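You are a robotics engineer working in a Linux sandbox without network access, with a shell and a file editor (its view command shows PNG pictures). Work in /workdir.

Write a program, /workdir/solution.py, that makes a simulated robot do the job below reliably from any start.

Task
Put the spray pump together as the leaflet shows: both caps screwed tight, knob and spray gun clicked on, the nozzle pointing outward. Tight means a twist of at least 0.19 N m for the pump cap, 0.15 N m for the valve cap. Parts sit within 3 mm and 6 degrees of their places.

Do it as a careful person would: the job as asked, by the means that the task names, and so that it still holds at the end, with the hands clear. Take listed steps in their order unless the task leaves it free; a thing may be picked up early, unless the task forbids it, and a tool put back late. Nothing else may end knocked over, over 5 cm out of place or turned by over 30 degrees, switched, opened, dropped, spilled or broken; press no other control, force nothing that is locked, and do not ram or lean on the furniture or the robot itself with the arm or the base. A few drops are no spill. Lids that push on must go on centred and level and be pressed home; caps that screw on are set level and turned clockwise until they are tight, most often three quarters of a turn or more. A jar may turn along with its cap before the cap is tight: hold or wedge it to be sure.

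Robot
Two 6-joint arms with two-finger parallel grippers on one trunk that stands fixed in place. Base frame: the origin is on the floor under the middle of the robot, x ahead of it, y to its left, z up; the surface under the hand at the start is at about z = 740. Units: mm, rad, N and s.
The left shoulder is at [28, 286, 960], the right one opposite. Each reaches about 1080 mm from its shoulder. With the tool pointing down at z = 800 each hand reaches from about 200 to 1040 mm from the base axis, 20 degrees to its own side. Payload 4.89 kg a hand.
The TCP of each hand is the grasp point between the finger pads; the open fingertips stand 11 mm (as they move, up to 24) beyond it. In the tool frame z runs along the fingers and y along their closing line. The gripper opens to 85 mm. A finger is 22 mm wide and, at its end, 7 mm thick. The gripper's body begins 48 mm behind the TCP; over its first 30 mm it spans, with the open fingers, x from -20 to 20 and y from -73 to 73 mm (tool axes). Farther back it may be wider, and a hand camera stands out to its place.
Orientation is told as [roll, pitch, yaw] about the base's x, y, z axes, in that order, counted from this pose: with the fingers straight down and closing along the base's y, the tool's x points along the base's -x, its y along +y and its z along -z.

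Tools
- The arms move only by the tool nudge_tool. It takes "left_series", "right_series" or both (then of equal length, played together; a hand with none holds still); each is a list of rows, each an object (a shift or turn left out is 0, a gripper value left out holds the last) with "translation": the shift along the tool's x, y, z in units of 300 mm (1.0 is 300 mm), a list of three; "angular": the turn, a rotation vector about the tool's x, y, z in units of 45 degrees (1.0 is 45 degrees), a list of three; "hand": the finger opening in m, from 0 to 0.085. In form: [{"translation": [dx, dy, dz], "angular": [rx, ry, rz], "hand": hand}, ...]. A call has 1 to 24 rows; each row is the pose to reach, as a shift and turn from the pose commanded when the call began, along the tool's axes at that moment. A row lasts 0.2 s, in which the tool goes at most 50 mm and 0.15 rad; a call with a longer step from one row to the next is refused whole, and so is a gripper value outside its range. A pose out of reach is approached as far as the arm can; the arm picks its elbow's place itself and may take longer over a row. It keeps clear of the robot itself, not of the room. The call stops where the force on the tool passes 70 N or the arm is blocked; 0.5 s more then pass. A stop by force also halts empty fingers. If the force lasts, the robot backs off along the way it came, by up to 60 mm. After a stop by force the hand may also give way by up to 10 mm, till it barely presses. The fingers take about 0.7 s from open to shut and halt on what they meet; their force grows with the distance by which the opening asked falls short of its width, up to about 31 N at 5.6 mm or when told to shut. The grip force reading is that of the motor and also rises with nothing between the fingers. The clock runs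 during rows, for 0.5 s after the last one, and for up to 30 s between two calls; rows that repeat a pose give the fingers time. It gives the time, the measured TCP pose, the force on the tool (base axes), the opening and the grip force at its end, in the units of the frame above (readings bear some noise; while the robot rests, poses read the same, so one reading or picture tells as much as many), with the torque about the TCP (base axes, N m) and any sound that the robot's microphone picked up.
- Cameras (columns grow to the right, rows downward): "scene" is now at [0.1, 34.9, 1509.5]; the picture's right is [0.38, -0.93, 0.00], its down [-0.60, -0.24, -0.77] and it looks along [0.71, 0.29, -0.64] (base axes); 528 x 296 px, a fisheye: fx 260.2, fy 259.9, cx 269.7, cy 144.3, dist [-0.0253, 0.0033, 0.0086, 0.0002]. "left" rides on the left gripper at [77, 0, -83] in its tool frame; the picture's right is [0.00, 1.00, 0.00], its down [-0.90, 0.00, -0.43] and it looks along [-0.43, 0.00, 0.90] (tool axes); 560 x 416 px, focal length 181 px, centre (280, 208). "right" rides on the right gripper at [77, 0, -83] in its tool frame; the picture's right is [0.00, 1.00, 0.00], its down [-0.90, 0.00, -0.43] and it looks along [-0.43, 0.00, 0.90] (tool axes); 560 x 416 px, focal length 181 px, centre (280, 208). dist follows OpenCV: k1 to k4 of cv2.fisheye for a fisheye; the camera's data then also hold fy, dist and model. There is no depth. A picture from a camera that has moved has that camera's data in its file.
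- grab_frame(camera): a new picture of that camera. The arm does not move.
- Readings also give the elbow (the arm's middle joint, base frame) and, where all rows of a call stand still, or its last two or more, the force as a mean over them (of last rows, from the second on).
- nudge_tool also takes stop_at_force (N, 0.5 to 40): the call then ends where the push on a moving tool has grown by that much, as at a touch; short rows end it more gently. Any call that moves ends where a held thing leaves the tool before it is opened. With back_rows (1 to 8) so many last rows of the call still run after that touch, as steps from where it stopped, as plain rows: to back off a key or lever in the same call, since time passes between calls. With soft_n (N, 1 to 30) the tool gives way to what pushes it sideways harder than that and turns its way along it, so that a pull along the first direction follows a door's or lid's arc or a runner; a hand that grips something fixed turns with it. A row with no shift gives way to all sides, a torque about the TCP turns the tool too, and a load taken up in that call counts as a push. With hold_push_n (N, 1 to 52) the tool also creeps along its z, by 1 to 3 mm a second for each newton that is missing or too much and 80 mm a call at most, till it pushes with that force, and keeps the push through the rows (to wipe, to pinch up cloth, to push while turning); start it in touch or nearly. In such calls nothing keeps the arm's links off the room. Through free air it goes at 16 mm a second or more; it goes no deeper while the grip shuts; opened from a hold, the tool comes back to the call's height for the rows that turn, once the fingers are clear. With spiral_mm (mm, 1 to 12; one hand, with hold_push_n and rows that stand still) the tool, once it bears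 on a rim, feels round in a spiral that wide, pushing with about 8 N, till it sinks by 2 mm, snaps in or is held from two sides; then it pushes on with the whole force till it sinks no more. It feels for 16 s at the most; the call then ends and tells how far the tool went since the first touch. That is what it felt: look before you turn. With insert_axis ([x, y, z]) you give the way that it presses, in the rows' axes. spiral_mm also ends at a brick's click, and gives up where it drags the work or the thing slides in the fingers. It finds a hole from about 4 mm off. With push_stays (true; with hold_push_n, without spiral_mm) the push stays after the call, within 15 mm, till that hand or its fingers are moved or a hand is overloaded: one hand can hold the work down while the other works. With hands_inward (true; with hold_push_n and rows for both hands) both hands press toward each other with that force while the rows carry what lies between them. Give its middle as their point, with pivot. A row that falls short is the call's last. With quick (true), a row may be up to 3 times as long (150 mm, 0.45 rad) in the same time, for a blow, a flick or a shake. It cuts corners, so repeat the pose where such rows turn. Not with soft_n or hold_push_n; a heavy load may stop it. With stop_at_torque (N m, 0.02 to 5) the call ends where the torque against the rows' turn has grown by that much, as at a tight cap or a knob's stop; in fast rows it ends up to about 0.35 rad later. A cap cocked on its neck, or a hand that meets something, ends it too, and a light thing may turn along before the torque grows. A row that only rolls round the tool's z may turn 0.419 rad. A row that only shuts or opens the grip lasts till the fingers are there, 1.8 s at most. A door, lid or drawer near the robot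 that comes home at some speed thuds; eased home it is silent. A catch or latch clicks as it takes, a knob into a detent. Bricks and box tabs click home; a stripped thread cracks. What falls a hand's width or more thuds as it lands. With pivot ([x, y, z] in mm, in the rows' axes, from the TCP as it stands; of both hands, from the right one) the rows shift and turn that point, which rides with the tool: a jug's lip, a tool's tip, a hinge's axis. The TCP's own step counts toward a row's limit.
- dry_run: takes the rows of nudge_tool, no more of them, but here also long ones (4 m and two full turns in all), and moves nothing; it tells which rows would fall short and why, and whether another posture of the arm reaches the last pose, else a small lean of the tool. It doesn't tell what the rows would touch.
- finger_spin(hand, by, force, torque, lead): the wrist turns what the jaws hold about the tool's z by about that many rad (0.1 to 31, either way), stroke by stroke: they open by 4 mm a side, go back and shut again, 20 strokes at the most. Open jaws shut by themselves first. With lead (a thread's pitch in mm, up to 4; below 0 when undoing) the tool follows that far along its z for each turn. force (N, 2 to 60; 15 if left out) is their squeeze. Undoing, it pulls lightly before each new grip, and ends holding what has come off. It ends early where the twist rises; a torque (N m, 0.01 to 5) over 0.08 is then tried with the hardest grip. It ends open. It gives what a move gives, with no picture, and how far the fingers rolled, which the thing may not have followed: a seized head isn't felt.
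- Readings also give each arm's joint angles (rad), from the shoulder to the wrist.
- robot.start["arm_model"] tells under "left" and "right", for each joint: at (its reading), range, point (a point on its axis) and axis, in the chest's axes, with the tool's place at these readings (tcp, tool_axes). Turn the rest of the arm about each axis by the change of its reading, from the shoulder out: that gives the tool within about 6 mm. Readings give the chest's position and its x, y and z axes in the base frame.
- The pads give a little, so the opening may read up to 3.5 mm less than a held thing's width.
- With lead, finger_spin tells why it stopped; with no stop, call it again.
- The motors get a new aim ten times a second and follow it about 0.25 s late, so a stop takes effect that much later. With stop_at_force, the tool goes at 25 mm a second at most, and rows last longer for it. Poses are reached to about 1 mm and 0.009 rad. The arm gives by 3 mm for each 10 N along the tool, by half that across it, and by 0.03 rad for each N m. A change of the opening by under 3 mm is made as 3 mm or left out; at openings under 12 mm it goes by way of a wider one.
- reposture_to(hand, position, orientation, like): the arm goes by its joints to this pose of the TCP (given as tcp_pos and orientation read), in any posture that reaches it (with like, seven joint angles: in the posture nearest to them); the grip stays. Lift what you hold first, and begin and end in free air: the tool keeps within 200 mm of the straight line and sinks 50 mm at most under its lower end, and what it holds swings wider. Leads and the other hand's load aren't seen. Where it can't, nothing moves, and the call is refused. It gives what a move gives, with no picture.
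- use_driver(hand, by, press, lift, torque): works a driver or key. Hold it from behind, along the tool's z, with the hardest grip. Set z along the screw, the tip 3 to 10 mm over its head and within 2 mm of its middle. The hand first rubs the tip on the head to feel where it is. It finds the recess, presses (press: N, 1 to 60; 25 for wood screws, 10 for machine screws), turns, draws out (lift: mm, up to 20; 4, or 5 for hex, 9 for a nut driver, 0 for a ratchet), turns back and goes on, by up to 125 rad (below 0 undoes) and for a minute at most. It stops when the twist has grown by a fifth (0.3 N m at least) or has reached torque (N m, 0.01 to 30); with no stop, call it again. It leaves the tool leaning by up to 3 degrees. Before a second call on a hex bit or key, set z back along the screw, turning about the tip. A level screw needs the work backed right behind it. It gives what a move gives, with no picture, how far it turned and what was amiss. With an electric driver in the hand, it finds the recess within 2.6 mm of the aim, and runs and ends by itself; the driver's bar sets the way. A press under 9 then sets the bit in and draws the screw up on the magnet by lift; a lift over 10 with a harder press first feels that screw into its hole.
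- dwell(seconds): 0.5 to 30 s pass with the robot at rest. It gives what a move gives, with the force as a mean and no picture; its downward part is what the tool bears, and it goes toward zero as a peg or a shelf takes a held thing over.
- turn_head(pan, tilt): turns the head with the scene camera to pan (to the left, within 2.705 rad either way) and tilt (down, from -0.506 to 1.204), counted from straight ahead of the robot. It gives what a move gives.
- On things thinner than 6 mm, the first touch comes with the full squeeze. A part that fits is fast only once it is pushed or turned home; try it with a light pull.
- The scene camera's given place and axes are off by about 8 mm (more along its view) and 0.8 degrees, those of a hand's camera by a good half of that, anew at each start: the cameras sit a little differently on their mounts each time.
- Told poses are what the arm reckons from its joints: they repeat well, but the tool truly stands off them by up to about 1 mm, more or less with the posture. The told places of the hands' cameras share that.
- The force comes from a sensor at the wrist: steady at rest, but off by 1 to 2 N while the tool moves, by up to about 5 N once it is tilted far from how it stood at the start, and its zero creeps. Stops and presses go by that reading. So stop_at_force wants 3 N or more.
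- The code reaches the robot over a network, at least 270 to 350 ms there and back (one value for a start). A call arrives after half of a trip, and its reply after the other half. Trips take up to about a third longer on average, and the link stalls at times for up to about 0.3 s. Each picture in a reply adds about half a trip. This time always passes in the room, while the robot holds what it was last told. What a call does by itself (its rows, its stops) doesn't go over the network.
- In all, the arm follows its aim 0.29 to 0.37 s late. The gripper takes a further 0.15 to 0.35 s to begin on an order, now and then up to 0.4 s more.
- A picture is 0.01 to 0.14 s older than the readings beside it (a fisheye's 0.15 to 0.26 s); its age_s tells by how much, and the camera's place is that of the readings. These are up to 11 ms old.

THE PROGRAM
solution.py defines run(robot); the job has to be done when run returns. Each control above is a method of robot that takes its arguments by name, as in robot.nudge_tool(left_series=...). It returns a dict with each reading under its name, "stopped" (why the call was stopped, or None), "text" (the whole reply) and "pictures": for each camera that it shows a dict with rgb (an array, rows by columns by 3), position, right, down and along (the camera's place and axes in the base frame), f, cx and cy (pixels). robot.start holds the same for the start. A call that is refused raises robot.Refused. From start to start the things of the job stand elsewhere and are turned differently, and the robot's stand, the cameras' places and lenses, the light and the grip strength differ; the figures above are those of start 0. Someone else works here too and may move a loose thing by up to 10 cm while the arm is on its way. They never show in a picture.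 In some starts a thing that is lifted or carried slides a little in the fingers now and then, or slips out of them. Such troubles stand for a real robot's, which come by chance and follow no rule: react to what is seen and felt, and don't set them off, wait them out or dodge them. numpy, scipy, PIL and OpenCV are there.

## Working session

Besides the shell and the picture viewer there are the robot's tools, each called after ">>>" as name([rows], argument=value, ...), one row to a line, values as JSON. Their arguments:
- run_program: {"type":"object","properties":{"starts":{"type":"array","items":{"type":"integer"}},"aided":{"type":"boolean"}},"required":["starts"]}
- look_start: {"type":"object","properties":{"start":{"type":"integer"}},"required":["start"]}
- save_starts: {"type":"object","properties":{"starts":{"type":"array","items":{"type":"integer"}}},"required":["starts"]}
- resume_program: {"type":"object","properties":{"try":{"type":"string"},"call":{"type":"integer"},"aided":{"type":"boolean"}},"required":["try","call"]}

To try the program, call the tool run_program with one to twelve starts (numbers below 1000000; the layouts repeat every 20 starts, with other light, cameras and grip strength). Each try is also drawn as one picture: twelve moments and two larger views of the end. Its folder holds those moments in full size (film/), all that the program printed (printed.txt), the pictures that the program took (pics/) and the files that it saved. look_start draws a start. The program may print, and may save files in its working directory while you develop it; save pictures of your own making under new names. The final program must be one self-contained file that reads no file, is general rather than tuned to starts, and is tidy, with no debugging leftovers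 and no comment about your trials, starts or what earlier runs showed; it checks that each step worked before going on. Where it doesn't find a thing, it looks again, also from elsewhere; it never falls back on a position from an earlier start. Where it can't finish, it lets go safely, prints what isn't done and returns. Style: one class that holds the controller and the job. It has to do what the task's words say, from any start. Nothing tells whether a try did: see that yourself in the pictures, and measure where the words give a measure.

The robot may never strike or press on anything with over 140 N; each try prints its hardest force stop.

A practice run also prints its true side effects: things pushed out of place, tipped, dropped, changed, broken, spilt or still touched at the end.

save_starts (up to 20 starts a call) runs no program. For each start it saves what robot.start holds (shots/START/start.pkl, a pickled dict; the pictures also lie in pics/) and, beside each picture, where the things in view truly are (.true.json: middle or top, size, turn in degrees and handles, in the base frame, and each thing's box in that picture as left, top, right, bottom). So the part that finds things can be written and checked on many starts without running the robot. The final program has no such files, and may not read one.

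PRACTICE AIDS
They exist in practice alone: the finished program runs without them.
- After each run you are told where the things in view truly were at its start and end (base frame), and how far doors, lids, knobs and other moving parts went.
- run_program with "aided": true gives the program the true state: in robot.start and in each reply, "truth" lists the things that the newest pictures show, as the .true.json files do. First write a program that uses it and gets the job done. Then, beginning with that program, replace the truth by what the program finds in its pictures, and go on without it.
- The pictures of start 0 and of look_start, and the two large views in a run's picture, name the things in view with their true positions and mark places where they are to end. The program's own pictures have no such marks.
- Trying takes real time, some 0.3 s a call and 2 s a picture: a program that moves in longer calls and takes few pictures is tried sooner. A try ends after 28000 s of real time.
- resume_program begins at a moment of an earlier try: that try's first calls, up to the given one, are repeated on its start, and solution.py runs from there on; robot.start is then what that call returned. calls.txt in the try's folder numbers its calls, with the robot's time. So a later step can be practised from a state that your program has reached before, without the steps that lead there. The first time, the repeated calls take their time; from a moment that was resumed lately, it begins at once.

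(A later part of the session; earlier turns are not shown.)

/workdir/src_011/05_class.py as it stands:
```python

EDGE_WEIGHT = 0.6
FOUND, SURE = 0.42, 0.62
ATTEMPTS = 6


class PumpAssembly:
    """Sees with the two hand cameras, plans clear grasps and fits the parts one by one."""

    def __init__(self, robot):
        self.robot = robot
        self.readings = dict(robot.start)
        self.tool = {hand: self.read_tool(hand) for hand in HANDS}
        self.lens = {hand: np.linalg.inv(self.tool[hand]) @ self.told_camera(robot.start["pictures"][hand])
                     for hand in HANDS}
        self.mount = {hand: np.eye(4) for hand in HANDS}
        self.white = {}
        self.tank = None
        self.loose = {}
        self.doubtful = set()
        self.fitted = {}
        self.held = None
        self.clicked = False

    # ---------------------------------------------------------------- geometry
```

```bash
cd /workdir && ls && wc -l src/* && cat src/00_head.py src/05_class.py src/10_geom.py
```

```text
body.py
build.py
c1.py
cal9.pkl
cal_left.npy
cal_right.npy
dev.py
ds.py
e1.py
e2.py
ed.py
f1.py
f2.py
f3.py
f4.py
f5.py
geo0.py
lib0.py
lib1.py
lib2.py
mont.py
o1.txt
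o2.txt
off.py
opt.py
pics
runs
shots
slips.py
solution.py
src
src_011
start0
t1.py
t2.py
t3.py
t4.py
t5.py
t6.py
tr.py
v1.py
v2.py
v3.py
   91 src/00_head.py
   28 src/05_class.py
  135 src/10_geom.py
  167 src/20_vision.py
  104 src/30_tank.py
  273 src/40_parts.py
  188 src/50_motion.py
  256 src/60_grasp.py
  248 src/70_job.py
 1490 total
"""Assembles the spray pump in the leaflet's order. Lengths are in mm, forces in N, angles in degrees."""
from itertools import product
from types import SimpleNamespace as Record

import cv2
import numpy as np
from scipy.spatial import cKDTree
from scipy.spatial.transform import Rotation

X, Y, Z = np.eye(3)
FINGERS_DOWN = np.diag([-1.0, 1.0, -1.0])
HANDS = ("left", "right")
SIDE = {"left": 1, "right": -1}
OTHER = {"left": "right", "right": "left"}

# Outlines of round things: (radius, height, colour up to the next corner), from the foot outward and up.
OUTLINES = {
    "relief valve": [(0, 0, "brass"), (6.1, 0, "brass"), (6.1, 14.5, "grey"), (6.1, 28, "grey"), (3.2, 29.8, "brass"),
                     (0, 30, "")],
    "valve cap": [(0, 24, "red"), (10.6, 24, "red"), (10.6, 0, "red"), (13.1, 0, "red"), (13.8, 28, "red"),
                  (0, 28, "")],
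    "gasket": [(17.7, 0, "red"), (19.4, 0, "red"), (19.8, 8.3, "red"), (24, 8.3, "red"), (24, 12, "red"),
               (17.7, 12, "red"), (17.7, 0, "")],
    "barrel": [(0, 0, "grey"), (17, 0, "grey"), (17, 96.8, "grey"), (23.9, 96.8, "grey"), (23.9, 100.6, "grey"),
               (18.4, 100.6, "grey"), (18.4, 108, "grey"), (14.2, 108, "grey"), (14.2, 4, "grey"), (0, 4, "")],
    "piston": [(0, 0, "white"), (13.7, 0, "white"), (13.7, 6.2, "grey"), (13.7, 9.5, "white"), (13.7, 13, "white"),
               (6.2, 13, "white"), (6.2, 135, "white"), (0, 135, "")],
    "pump cap": [(6.5, 36.5, "grey"), (25, 36.5, "grey"), (25, 0, "grey"), (28.2, 0, "grey"), (28.2, 40, "grey"),
                 (6.5, 40, "grey"), (6.5, 36.5, "")],
    "knob": [(0, 14, "any"), (6.2, 14, "any"), (6.2, 0, "yellow"), (11, 0, "yellow"), (11, 19, "yellow"),
             (20.7, 19, "yellow"), (20.7, 29, "yellow"), (15.7, 34, "yellow"), (0, 34, "")],
    "suction tube": [(0, 0, "blue"), (4.1, 0, "blue"), (4.1, 14, "white"), (4, 110, "white"), (5, 110, "white"),
                     (5, 119.3, "white"), (10.7, 119.3, "white"), (10.7, 122.6, "white"), (6.3, 122.6, "white"),
                     (6.3, 136, "white"), (0, 136, "")],
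    "spray gun": [(0, 30, "grey"), (11.2, 30, "grey"), (11.2, 0, "grey"), (14.8, 0, "grey"), (14.8, 33.5, "yellow"),
                  (15.3, 33.5, "yellow"), (15.3, 53, "yellow"), (12.5, 56, "yellow"), (6.3, 56, "red"),
                  (6.3, 61, "red"), (0, 61, "")],
    "nozzle": [(4.9, 14.8, "yellow"), (4.9, 40, "brass"), (6.2, 40, "brass"), (6.2, 49.5, "brass"), (0, 52, "")],
    "pump neck": [(24, 112, "white"), (24, 136, "white"), (20.45, 136, "any"), (20.45, 108, "")],
    "valve neck": [(10, 112, "white"), (10, 130, "white"), (7.05, 130, "any"), (7.05, 112, "")],
    "gun neck": [(10.9, 112, "white"), (10.9, 131.8, "white"), (5.8, 131.5, "any"), (5.8, 108, "")],
    "piston holder": [(15, 0, "grey"), (18.5, 0, "grey"), (18.5, 13.5, "grey"), (15, 13.5, "grey"), (15, 0, "")],
    "tube holder": [(5.9, 0, "grey"), (8.8, 0, "grey"), (8.8, 60, "grey"), (5.9, 60, "grey"), (5.9, 0, "")],
    "barrel holder": [(18.5, 0, "grey"), (22, 0, "grey"), (22, 14, "grey"), (18.5, 14, "grey"), (18.5, 0, "")],
    "valve holder": [(7.5, 0, "grey"), (11, 0, "grey"), (11, 7, "grey"), (7.5, 7, "grey"), (7.5, 0, "")],
}
NOZZLE_HEIGHT = 45

# The tank's frame: origin on the board under the pump neck, y toward the valve neck, z up.
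NECKS = {"pump neck": (0, 0), "valve neck": (0, 66), "gun neck": (0, -66)}
HOLDERS = {"piston holder": (60, 290), "tube holder": (60, -200), "barrel holder": (60, 200),
           "valve holder": (-60, -190)}
TANK_HALF = np.array([52.0, 96.0])
TANK_HEIGHT = 112
NECK_HEIGHT = 136
BOARD = np.array([[-180.0, -390.0], [140.0, 390.0]])
BOARD_THICKNESS = 12
TABLE_HEIGHT = 740
SEARCH_AREA = np.array([[-250.0, -520.0], [200.0, 520.0]])
CLEAR_HEIGHT = 152

# The parts in the leaflet's order.
#   mouth, touch, seat: height of the foot over the board as it enters, as it comes to rest, and when it is home
#   top, foot: grips from either end as (width, height of the fingertips on the part, offset from its axis)
#   lying: its tilt when it lies on its side; area: how large it looks, in mm^2; torque: N m to tighten it with
PARTS = {
    "relief valve": Record(neck="valve neck", mouth=130, touch=112, seat=112, top=(12, 19, 0), foot=(12, 15, 0),
                           length=30, lying=90, area=280, colours=("grey", "brass")),
    "valve cap": Record(neck="valve neck", mouth=142, touch=121.5, seat=118, top=(27.6, 9, 0), foot=(27, 13, 0),
                        length=28, lying=90, area=850, colours=("red",), torque=0.25, pitch=2),
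    "gasket": Record(neck="pump neck", mouth=136, touch=131, seat=128, top=(9.2, 5, 19.2), foot=(6, 8, 16.8),
                     length=12, lying=90, area=1000, colours=("red",)),
    "barrel": Record(neck="pump neck", mouth=140, touch=44, seat=44, top=(36.8, 101.3, 0), foot=(34, 55, 0),
                     length=108, lying=86, area=4000, colours=("grey",)),
    "piston": Record(neck="pump neck", mouth=152, touch=47.7, seat=47.7, top=(12.2, 110, 0), foot=(12.2, 62, 0),
                     length=135, lying=93, area=1600, colours=("white",), holder="piston holder"),
    "pump cap": Record(neck="pump neck", mouth=183, touch=122.5, seat=116, top=(56.6, 16, 0), foot=(56.6, 18, 0),
                       length=40, lying=90, area=3200, colours=("grey",), torque=0.33, pitch=3),
    "knob": Record(neck="pump neck", mouth=183, touch=170, seat=169, top=(41.4, 14, 0), foot=(22, 16, 0),
                   length=34, lying=64, area=1400, colours=("yellow",), clicks=True),
    "suction tube": Record(neck="gun neck", mouth=132, touch=14, seat=14, top=(12.8, 123.4, 0), foot=(8, 85, 0),
                           length=136, lying=87, area=1200, colours=("white",), holder="tube holder"),
    "spray gun": Record(neck="gun neck", mouth=150, touch=117.5, seat=116, top=(30.5, 30, 0), foot=(29.6, 25, 0),
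                        length=61, lying=90, area=1100, colours=("yellow",), clicks=True),
}
SEARCH_ORDER = ("piston", "suction tube", "knob", "spray gun", "valve cap", "gasket", "barrel", "pump cap",
                "relief valve")

# Where the left hand looks from, in the tank's frame, round by round; the right hand mirrors it.
SURVEY_SPOTS = ([(-45, 110), (-35, 320), (100, 300), (115, 50)], [(-100, 20), (-100, 230), (30, 440), (125, 180)],
                [(20, 30), (20, 200), (-90, 400), (130, 400), (130, 0)])

EDGE_WEIGHT = 0.6
FOUND, SURE = 0.45, 0.65
NOZZLE_SLACK = 4
ATTEMPTS = 8


class PumpAssembly:
    """Sees with the two hand cameras, plans clear grasps and fits the parts one by one."""

    def __init__(self, robot):
        self.robot = robot
        self.readings = dict(robot.start)
        self.tool = {hand: self.read_tool(hand) for hand in HANDS}
        self.lens = {hand: np.linalg.inv(self.tool[hand]) @ self.told_camera(robot.start["pictures"][hand])
                     for hand in HANDS}
        self.mount = {hand: np.eye(4) for hand in HANDS}
        self.white = {}
        self.tank = None
        self.loose = {}
        self.doubtful = set()
        self.fitted = {}
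        self.held = None
        self.clicked = False
        self.engaged = set()
        self.misses = []
        self.setbacks = (RuntimeError, robot.Refused)

    # ---------------------------------------------------------------- geometry

    @staticmethod
    def frame(position=(0, 0, 0), rotation=np.eye(3)):
        pose = np.eye(4)
        pose[:3, :3], pose[:3, 3] = rotation, position
        return pose

    @staticmethod
    def turn(axis, degrees):
        return Rotation.from_rotvec(np.radians(degrees) * np.asarray(axis, float)).as_matrix()

    @staticmethod
    def place(pose, points):
        return np.asarray(points, float) @ pose[:3, :3].T + pose[:3, 3]

    @staticmethod
    def local(pose, points):
        return (np.asarray(points, float) - pose[:3, 3]) @ pose[:3, :3]

    @staticmethod
    def unit(vectors):
        return vectors / (np.linalg.norm(vectors, axis=-1, keepdims=True) + 1e-12)

    @staticmethod
    def angle(a, b):
        """Degrees between two unit vectors."""
        return float(np.degrees(np.arccos(np.clip(a @ b, -1, 1))))

    def shifted(self, pose, shift):
        return self.frame(shift) @ pose

    def swung(self, pose, rotation, pivot):
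        return self.frame(pivot - rotation @ pivot, rotation) @ pose

    def upright_tool(self, position, yaw=0):
        return self.frame(position, self.turn(Z, yaw) @ FINGERS_DOWN)

    def solids(self, name, pose):
        """A thing as a list of solids of revolution: (corners, materials, pose)."""
        outline = OUTLINES[name]
        found = [(np.array([c[:2] for c in outline], float), [c[2] for c in outline], pose)]
        if name == "spray gun":
            found += self.solids("nozzle", pose @ self.frame(NOZZLE_HEIGHT * Z, self.turn(Y, 90)))
        return found

    def fixtures(self, places, tank):
        return [s for name, xy in places.items() for s in self.solids(name, tank @ self.frame((*xy, 0)))]

    def skin(self, solids, spacing):
        """Points on the surface of solids; with a wide spacing, on their rims alone."""
        points = []
        for corners, _, pose in solids:
            for a, b in zip(corners[:-1], corners[1:]):
                for r, z in np.linspace(a, b, int(np.hypot(*(b - a)) / spacing) + 1, endpoint=False):
                    around = np.linspace(0, 2 * np.pi, max(int(6.3 * r / min(spacing, 6)), 8), endpoint=False)
                    points.append(self.place(pose, np.c_[r * np.cos(around), r * np.sin(around), z + 0 * around]))
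        return np.vstack(points)

    def cast(self, solids, origins, rays, near=0.7):
        """Distance along each ray to the first surface, and that surface's material."""
        best = np.full(len(rays), np.inf)
        material = np.full(len(rays), "", dtype="U6")
        for corners, materials, pose in solids:
            p, d = np.broadcast_to(self.local(pose, origins), rays.shape), rays @ pose[:3, :3]
            middle = (corners[:, 1].min() + corners[:, 1].max()) / 2 * Z
            ball = np.hypot(corners[:, 0], corners[:, 1] - middle[2]).max()
            close = np.flatnonzero(((p - middle) ** 2).sum(1) - ((p - middle) * d).sum(1) ** 2 < ball ** 2)
            if not len(close):
                continue
            p, d = p[close], d[close]
            (r0, z0), (r1, z1) = corners[:-1].T[:, :, None], corners[1:].T[:, :, None]
            flat = np.abs(z1 - z0) < 0.6
            slope = (r1 - r0) / np.where(flat, 1, z1 - z0)
            radius = r0 + slope * (p[:, 2] - z0)
            a = d[:, 0] ** 2 + d[:, 1] ** 2 - (slope * d[:, 2]) ** 2 + 1e-12
            b = p[:, 0] * d[:, 0] + p[:, 1] * d[:, 1] - slope * radius * d[:, 2]
            square = b * b - a * (p[:, 0] ** 2 + p[:, 1] ** 2 - radius ** 2)
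            root = np.sqrt(np.maximum(square, 0))
            t = ((z0 + z1) / 2 - p[:, 2]) / (d[:, 2] + 1e-12)
            r = np.hypot(p[:, 0] + t * d[:, 0], p[:, 1] + t * d[:, 1])
            hits = np.where(flat & (t > near) & ((r - r0) * (r - r1) <= 0), t, np.inf)
            for t in ((root - b) / a, (-root - b) / a):
                z = p[:, 2] + t * d[:, 2]
                hit = ~flat & (square > 0) & (t > near) & ((z - z0) * (z - z1) <= 0)
                hits = np.where(hit, np.minimum(hits, t), hits)
            nearer = hits.min(0) < best[close]
            best[close[nearer]] = hits.min(0)[nearer]
            material[close[nearer]] = np.array(materials)[hits.argmin(0)[nearer]]
        return best, material

    def cast_boxes(self, pose, boxes, origin, rays):
        p, d = self.local(pose, origin), rays @ pose[:3, :3] + 1e-12
        t = (np.asarray(boxes, float)[:, :, None, :] - p) / d
        enter, leave = t.min(1).max(2), t.max(1).min(2)
        return np.where((enter < leave) & (enter > 0), enter, np.inf).min(0)

    @staticmethod
    def fingertip(opening):
        """How far the fingertips stand beyond the TCP."""
        return float(np.interp(opening, [0, 13, 28, 48, 57, 70, 85], [23.8, 24.1, 23.5, 20.9, 19.5, 16.2, 11]))

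    def hand_boxes(self, opening):
        """The hand as boxes in the tool frame; the first eight are its fingers."""
        y, tip = opening / 2, self.fingertip(opening)
        elbow = 66 + 0.12 * opening
        finger = [((-11, y, tip - 38), (11, y + 7.5, tip)),
                  ((-8, y, tip - 38), (8, y + 14, tip - 5)),
                  ((-15, max(y - 3, 0), tip - 55), (15, y + 33, tip - 37)),
                  ((-19, max(y - 20, 0), -50), (19, (y + 39 + elbow) / 2, tip - 54))]
        mirrored = [((lo[0], -hi[1], lo[2]), (hi[0], -lo[1], hi[2])) for lo, hi in finger]
        body = [((-20, -elbow, -100), (20, elbow, -48)),
                ((-38, -17, -290), (38, 17, -96)), ((-17, -38, -290), (17, 38, -96)),
                ((-29, -29, -290), (29, 29, -96)),
                ((-57, -20, -124), (-20, 20, -80)), ((38, -16, -124), (102, 16, -79))]
        return np.array(finger + mirrored + body, float)

    def box_skin(self, pose, boxes, spacing):
        points = []
        for low, high in np.asarray(boxes, float):
            lines = [np.linspace(a, b, int((b - a) / spacing) + 2) for a, b in zip(low, high)]
            grid = np.stack(np.meshgrid(*lines), -1).reshape(-1, 3)
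            points.append(grid[((grid == low) | (grid == high)).any(1)])
        return self.place(pose, np.vstack(points))

    @staticmethod
    def tank_boxes(margin=0):
        return [((-x - margin, -y - margin, 0), (x + margin, y + margin, z + margin))
                for x, y, z in ((52, 60, 104), (46, 84, 106), (26, 95, 104), (38, 78, 112))]

    @staticmethod
    def block_boxes():
        """The wooden blocks that hold the tank."""
        return [((-69, -57, 0), (69, 57, 21)), ((-22, -113, 0), (22, 113, 21))]
```

```bash
cd /workdir && cat src/20_vision.py src/30_tank.py
```

```text
    # ---------------------------------------------------------------- pictures

    def told_camera(self, picture):
        axes = np.array([picture["right"], picture["down"], picture["along"]]).T
        return self.frame(picture["position"], Rotation.from_matrix(axes).as_matrix())

    def make_view(self, hand, picture, tool, opening):
        told, rgb = self.told_camera(picture), np.asarray(picture["rgb"], np.float32)
        return Record(hand=hand, told=told, camera=told @ self.mount[hand], tool=tool, opening=opening, rgb=rgb,
                      log=cv2.GaussianBlur(np.log(rgb + 14), (0, 0), 0.6), f=picture["f"],
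                      centre=np.array([picture["cx"], picture["cy"]]) - 0.5, shades=None)

    def look(self, hand):
        picture = self.robot.grab_frame(camera=hand)["pictures"][hand]
        self.tool[hand] = self.told_camera(picture) @ np.linalg.inv(self.lens[hand])
        return self.make_view(hand, picture, self.tool[hand], self.opening(hand))

    def project(self, view, points, camera=None):
        q = self.local(view.camera if camera is None else camera, points)
        return q[..., :2] / np.maximum(q[..., 2:], 1.0) * view.f + view.centre

    def rays(self, view, pixels):
        flat = (np.asarray(pixels, float) - view.centre) / view.f
        return self.unit(np.concatenate([flat, np.ones_like(flat[..., :1])], -1) @ view.camera[:3, :3].T)

    def on_plane(self, view, pixels, height):
        rays, eye = self.rays(view, pixels), view.camera[:3, 3]
        return eye + rays * (height - eye[2]) / np.minimum(rays[..., 2:], -0.05)

    @staticmethod
    def sample(image, pixels):
        grid = np.ascontiguousarray(pixels, np.float32)
        return cv2.remap(image, grid[..., 0], grid[..., 1], cv2.INTER_LINEAR, borderMode=cv2.BORDER_REPLICATE)

    @staticmethod
    def in_picture(view, pixels, margin=3):
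        return ((pixels >= margin) & (pixels <= np.array(view.rgb.shape[1::-1]) - 1 - margin)).all(-1)

    def obstruction(self, view, rays, others=(), tank=True):
        """Distance along rays from the camera to the fingers, the tank's body or other things."""
        eye = view.camera[:3, 3]
        far = self.cast_boxes(view.tool, self.hand_boxes(view.opening)[:9], eye, rays)
        if tank and self.tank is not None:
            far = np.minimum(far, self.cast_boxes(self.tank, self.tank_boxes(), eye, rays))
        return np.minimum(far, self.cast(others, eye, rays)[0])

    # ---------------------------------------------------------------- fitting outlines to edges

    def contour(self, view, solids, others=()):
        """Visible points on the rims and silhouettes of solids, with their pixels and normals in the picture."""
        eye = view.camera[:3, 3]
        points, tangents = [], []
        for corners, _, pose in solids:
            e = self.local(pose, eye)
            p, t = [], []
            for k, (r, z) in enumerate(corners):
                if r > 0 and not (k and (corners[0] == corners[k]).all()):
                    a = np.linspace(0, 2 * np.pi, int(14 + 2.2 * r), endpoint=False)
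                    p.append(np.c_[r * np.cos(a), r * np.sin(a), np.full(len(a), z)])
                    t.append(np.c_[-np.sin(a), np.cos(a), 0 * a])
            for (r0, z0), (r1, z1) in zip(corners[:-1], corners[1:]):
                slope = (r1 - r0) / max(z1 - z0, 1e-3)
                cosine = (r0 + slope * (e[2] - z0)) / (np.hypot(e[0], e[1]) + 1e-6)
                if z1 - z0 > 2 and abs(cosine) < 1:
                    count = int((z1 - z0) / 3) + 1
                    z = z0 + (z1 - z0) * (np.arange(count) + 0.5) / count
                    r = r0 + slope * (z - z0)
                    for a in np.arctan2(e[1], e[0]) + np.arccos(cosine) * np.array([1, -1]):
                        p.append(np.c_[r * np.cos(a), r * np.sin(a), z])
                        t.append(np.tile([slope * np.cos(a), slope * np.sin(a), 1], (count, 1)))
            points.append(self.place(pose, np.vstack(p)))
            tangents.append(np.vstack(t) @ pose[:3, :3].T)
        points, tangents = np.vstack(points), np.vstack(tangents)
        rays, distance = self.unit(points - eye), np.linalg.norm(points - eye, axis=1)
        pixels = self.project(view, points)
        seen = (self.in_picture(view, pixels) & np.isinf(self.cast(solids, points, -rays)[0])
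                & (self.obstruction(view, rays, others) > distance - 1))
        along = self.unit(self.project(view, points + 0.1 * tangents) - pixels)
        return points[seen], pixels[seen], np.c_[-along[:, 1], along[:, 0]][seen]

    def edges_near(self, view, pixels, normals, reach):
        """Offset to the likeliest edge along each normal, and that edge's strength."""
        steps = np.arange(-reach - 1, reach + 1.01, 0.25)
        line = pixels[:, None] + steps[:, None] * normals[:, None]
        along = np.c_[normals[:, 1], -normals[:, 0]][:, None]
        profile = sum(self.sample(view.log, line + k * along) for k in (-1, 0, 1)) / 3
        slope, steps = np.linalg.norm(profile[:, 4:] - profile[:, :-4], axis=2), steps[2:-2]
        middle = slope[:, 2:-2]
        peak = (middle >= slope[:, 1:-3]) & (middle > slope[:, 3:-1])
        merit = np.where(peak, np.sqrt(middle) * np.exp(-0.5 * (steps[2:-2] / reach) ** 2), 0)
        row, k = np.arange(len(pixels)), merit.argmax(1) + 2
        before, top, after = slope[row, k - 2], slope[row, k], slope[row, k + 2]
        fraction = 0.25 * (before - after) / np.minimum(before - 2 * top + after, -1e-6)
        return steps[k] + np.clip(fraction, -0.4, 0.4), np.where(merit.max(1) > 0, top, 0)

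    def match(self, view, solids, others, reach):
        points, pixels, normals = self.contour(view, solids, others)
        if len(points) < 4:
            return None
        offset, strength = self.edges_near(view, pixels, normals, reach)
        return Record(view=view, points=points, normals=normals, targets=pixels + offset[:, None] * normals,
                      offset=offset, weight=np.clip((strength - 0.035) / 0.12, 0, 1))

    @staticmethod
    def solve(residuals, weights, start, spread, scale):
        """Robust least squares with a Gaussian prior of the given spread about zero."""
        x = start.copy()
        base = residuals(x)
        jacobian = np.array([residuals(x + 0.01 * e) - base for e in np.eye(len(x))]).T / 0.01
        for _ in range(5):
            error = base + jacobian @ (x - start)
            w = weights / (1 + (error / scale) ** 2) ** 1.5
            normal = jacobian.T @ (jacobian * w[:, None]) + np.diag(spread ** -2.0)
            x -= np.linalg.solve(normal, jacobian.T @ (w * error) + x * spread ** -2.0)
        return x

    def fit(self, shape, pose, views, spread, axes=np.eye(3), pivot=None, others=(), reaches=(3, 2, 1.5, 1.2),
            prior=None):
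        """Moves a shape onto its edges. spread: how far it may shift (mm) and turn (degrees) in the given axes.

        Returns the pose and the share of the visible outline that lies on an edge."""
        prior = pose if prior is None else prior
        pivot = prior[:3, 3] if pivot is None else pivot
        spread = np.maximum(np.array(spread, float), 1e-3)

        def posed(x):
            return self.shifted(self.swung(prior, self.turn(axes @ x[3:], 1), pivot), axes @ x[:3])

        change = pose @ np.linalg.inv(prior)
        x = np.r_[(self.place(change, pivot) - pivot) @ axes,
                  Rotation.from_matrix(change[:3, :3]).as_rotvec(degrees=True) @ axes]
        support = 0.0
        for reach in (*reaches, None):
            pose = posed(x)
            matches = [m for m in (self.match(v, shape(pose), others, reach or 1.2) for v in views) if m]
            if not matches:
                return pose, 0.0
            weights = np.concatenate([m.weight for m in matches])
            if reach is None:
                support = float(np.mean(weights * (np.abs(np.concatenate([m.offset for m in matches])) < 0.75)))
                break
            own = [self.local(pose, m.points) for m in matches]

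            def residuals(x):
                moved = posed(x)
                return np.concatenate([((self.project(m.view, self.place(moved, p)) - m.targets) * m.normals).sum(1)
                                       for m, p in zip(matches, own)])

            x = self.solve(residuals, weights * EDGE_WEIGHT, x, spread, reach / 2.2)
        return pose, support

    def edge_merit(self, view, pixels, normals):
        """For each row of pixels, how well they lie on edges that run across the normals."""
        grey = cv2.GaussianBlur(view.log.mean(2), (0, 0), 0.8)
        slope = np.dstack([cv2.Sobel(grey, cv2.CV_32F, 1, 0), cv2.Sobel(grey, cv2.CV_32F, 0, 1)]) / 8
        found = self.sample(slope, pixels)
        across = np.abs((found * normals).sum(2))
        return (np.minimum(across / 0.05, 1) * (across / (np.linalg.norm(found, axis=2) + 1e-3)) ** 4).mean(1)

    def edge_shift(self, view, solids, radius):
        """The shift in pixels that lays a whole outline best on the picture's edges."""
        _, pixels, normals = self.contour(view, solids)
        if len(pixels) < 20:
            return np.zeros(2)
        shifts = np.mgrid[-radius:radius + 1, -radius:radius + 1].reshape(2, -1).T.astype(float)
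        return shifts[self.edge_merit(view, pixels + shifts[:, None], normals).argmax()]

    # ---------------------------------------------------------------- finding the tank, calibrating the cameras

    def spot_tank(self, view):
        """Rough pose of the white tank on the brown board, and how well the picture agrees with it."""
        top = np.mgrid[-42:43:14, -84:85:14].reshape(2, -1).T
        top = top[np.hypot(*top.T) > 30]
        ring = np.mgrid[-200:161:20, -410:411:20].reshape(2, -1).T
        ring = ring[(np.abs(ring) > (110, 150)).any(1)]
        on_board = ((ring > BOARD[0]) & (ring < BOARD[1])).all(1)
        keep = ~on_board | (np.arange(len(ring)) % 2 == 0)
        points = np.vstack([np.c_[top, np.full(len(top), TANK_HEIGHT)], np.c_[ring, np.zeros(len(ring))][keep]])
        expected = np.r_[np.ones(len(top)), np.where(on_board, 0, 0.6)[keep]]
        blue = cv2.GaussianBlur(view.log[..., 2], (0, 0), 1.5)
        pixels = np.mgrid[:blue.shape[0], :blue.shape[1]][::-1].reshape(2, -1).T
        free = np.isinf(self.obstruction(view, self.rays(view, pixels), tank=False)).reshape(blue.shape)
        free = np.pad(free[1:-1, 1:-1], 1).astype(np.float32)
        best = (-1.0, np.array([600.0, 0.0]), 0.0)
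        for span, step, swing, turn in ((360, 15, 42, 6), (18, 3, 6, 1.5)):
            _, middle, heading = best
            spots = middle + np.mgrid[-span:span + 1:step, -span:span + 1:step].reshape(2, -1).T
            spots = np.c_[spots, np.full(len(spots), TABLE_HEIGHT + BOARD_THICKNESS)]
            for yaw in heading + np.arange(-swing, swing + 0.1, turn):
                pixels = self.project(view, spots[:, None] + points @ self.turn(Z, yaw).T)
                w, value = self.sample(free, pixels), self.sample(blue, pixels)
                count = w.sum(1, keepdims=True) + 1e-6
                a = value - (w * value).sum(1, keepdims=True) / count
                b = expected - (w * expected).sum(1, keepdims=True) / count
                merit = (w * a * b).sum(1) / np.sqrt((w * a * a).sum(1) * (w * b * b).sum(1) + 1e-6)
                merit *= np.minimum(count[:, 0] / len(points) / 0.7, 1)
                if merit.max() > best[0]:
                    best = (float(merit.max()), spots[merit.argmax(), :2], yaw)
        return self.frame((*best[1], TABLE_HEIGHT + BOARD_THICKNESS), self.turn(Z, best[2])), best[0]

    def fit_camera(self, views, tank, height_spread):
        """Fits a hand camera's mount and the tank's pose to views of the necks; returns the support."""
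        hand = views[0].hand
        base_mount = self.mount[hand]
        spread = np.array([8, 8, 10, 0.8, 0.8, 0.8, 20, 20, height_spread, 4], float)

        def posed(x):
            return (base_mount @ self.frame(x[:3], self.turn(x[3:6], 1)),
                    self.frame(tank[:3, 3] + x[6:9], self.turn(Z, x[9]) @ tank[:3, :3]))

        x, support = np.zeros(10), 0.0
        for search, reach in ((28, 3), (10, 3), (0, 3), (0, 2), (0, 1.5), (0, 1.2), (0, 1.2)):
            self.mount[hand], self.tank = posed(x)
            necks, matches = self.fixtures(NECKS, self.tank), []
            for view in views:
                view.camera = view.told @ self.mount[hand]
                shift = self.edge_shift(view, necks[:1] if search > 10 else necks, search) if search else 0
                matches.append(self.match(Record(**{**vars(view), "centre": view.centre + shift}),
                                          necks[:1] if search > 10 else necks, (), reach))
            matches = [(v, m) for v, m in zip(views, matches) if m]
            if not matches:
                return 0.0
            own = [self.local(self.tank, m.points) for _, m in matches]
            weights = np.concatenate([m.weight for _, m in matches])
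            support = float(np.mean(weights * (np.abs(np.concatenate([m.offset for _, m in matches])) < 0.75)))

            def residuals(x):
                mount, pose = posed(x)
                return np.concatenate([((self.project(v, self.place(pose, p), v.told @ mount) - m.targets)
                                        * m.normals).sum(1) for (v, m), p in zip(matches, own)])

            x = self.solve(residuals, weights * EDGE_WEIGHT, x, spread, 20 if search else reach / 2.2)
        self.mount[hand], self.tank = posed(x)
        for view in views:
            view.camera = view.told @ self.mount[hand]
        return support

    def calibrate(self, hand):
        """Finds the tank, learns how the hand's camera sits, and feels the neck's rim for the true height."""
        side = SIDE[hand]
        for spot in ((550, 60 * side), (680, 160 * side), (470, -60 * side)):
            self.go(hand, self.upright_tool((*spot, TABLE_HEIGHT + 380)), 85)
            tank, merit = self.spot_tank(self.look(hand))
            if merit < 0.5:
                continue
            views, self.mount[hand] = [], np.eye(4)
            for offset, yaw in (((5, 0, 258), 0), ((45, 50 * side, 198), 0), ((5, 0, 198), 90 * side),
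                                ((5, 0, 198), 0), ((5, 0, 198), -90 * side)):
                self.go(hand, self.upright_tool(self.place(tank, offset), yaw))
                views.append(self.look(hand))
            if self.fit_camera(views, tank, 3) < 0.3:
                continue
            rim = self.feel_height(hand, self.place(self.tank, NECK_HEIGHT * Z), 38, 0)
            self.go(hand, self.shifted(self.tool[hand], 60 * Z), 85)
            tank = self.shifted(self.tank, (rim - NECK_HEIGHT - self.tank[2, 3]) * Z)
            self.mount[hand] = np.eye(4)
            if self.fit_camera(views, tank, 0.01) > 0.3:
                self.balance_white(views)
                return views[0]
        raise RuntimeError("the tank was not found")

    def fixed_solids(self, tank):
        """The necks and the parts that are fitted to them."""
        return self.fixtures(NECKS, tank) + [s for n, own in self.fitted.items() for s in self.solids(n, tank @ own)]

    def follow_tank(self, views, others=()):
        """The tank has play between its blocks: fits its place anew to what is seen on top of it."""
        tank, support = self.fit(self.fixed_solids, self.tank, views, (1.5, 1.5, 0, 0, 0, 1), others=others,
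                                 reaches=(2.5, 1.5, 1.2))
        if support > 0.3:
            self.tank = tank
```

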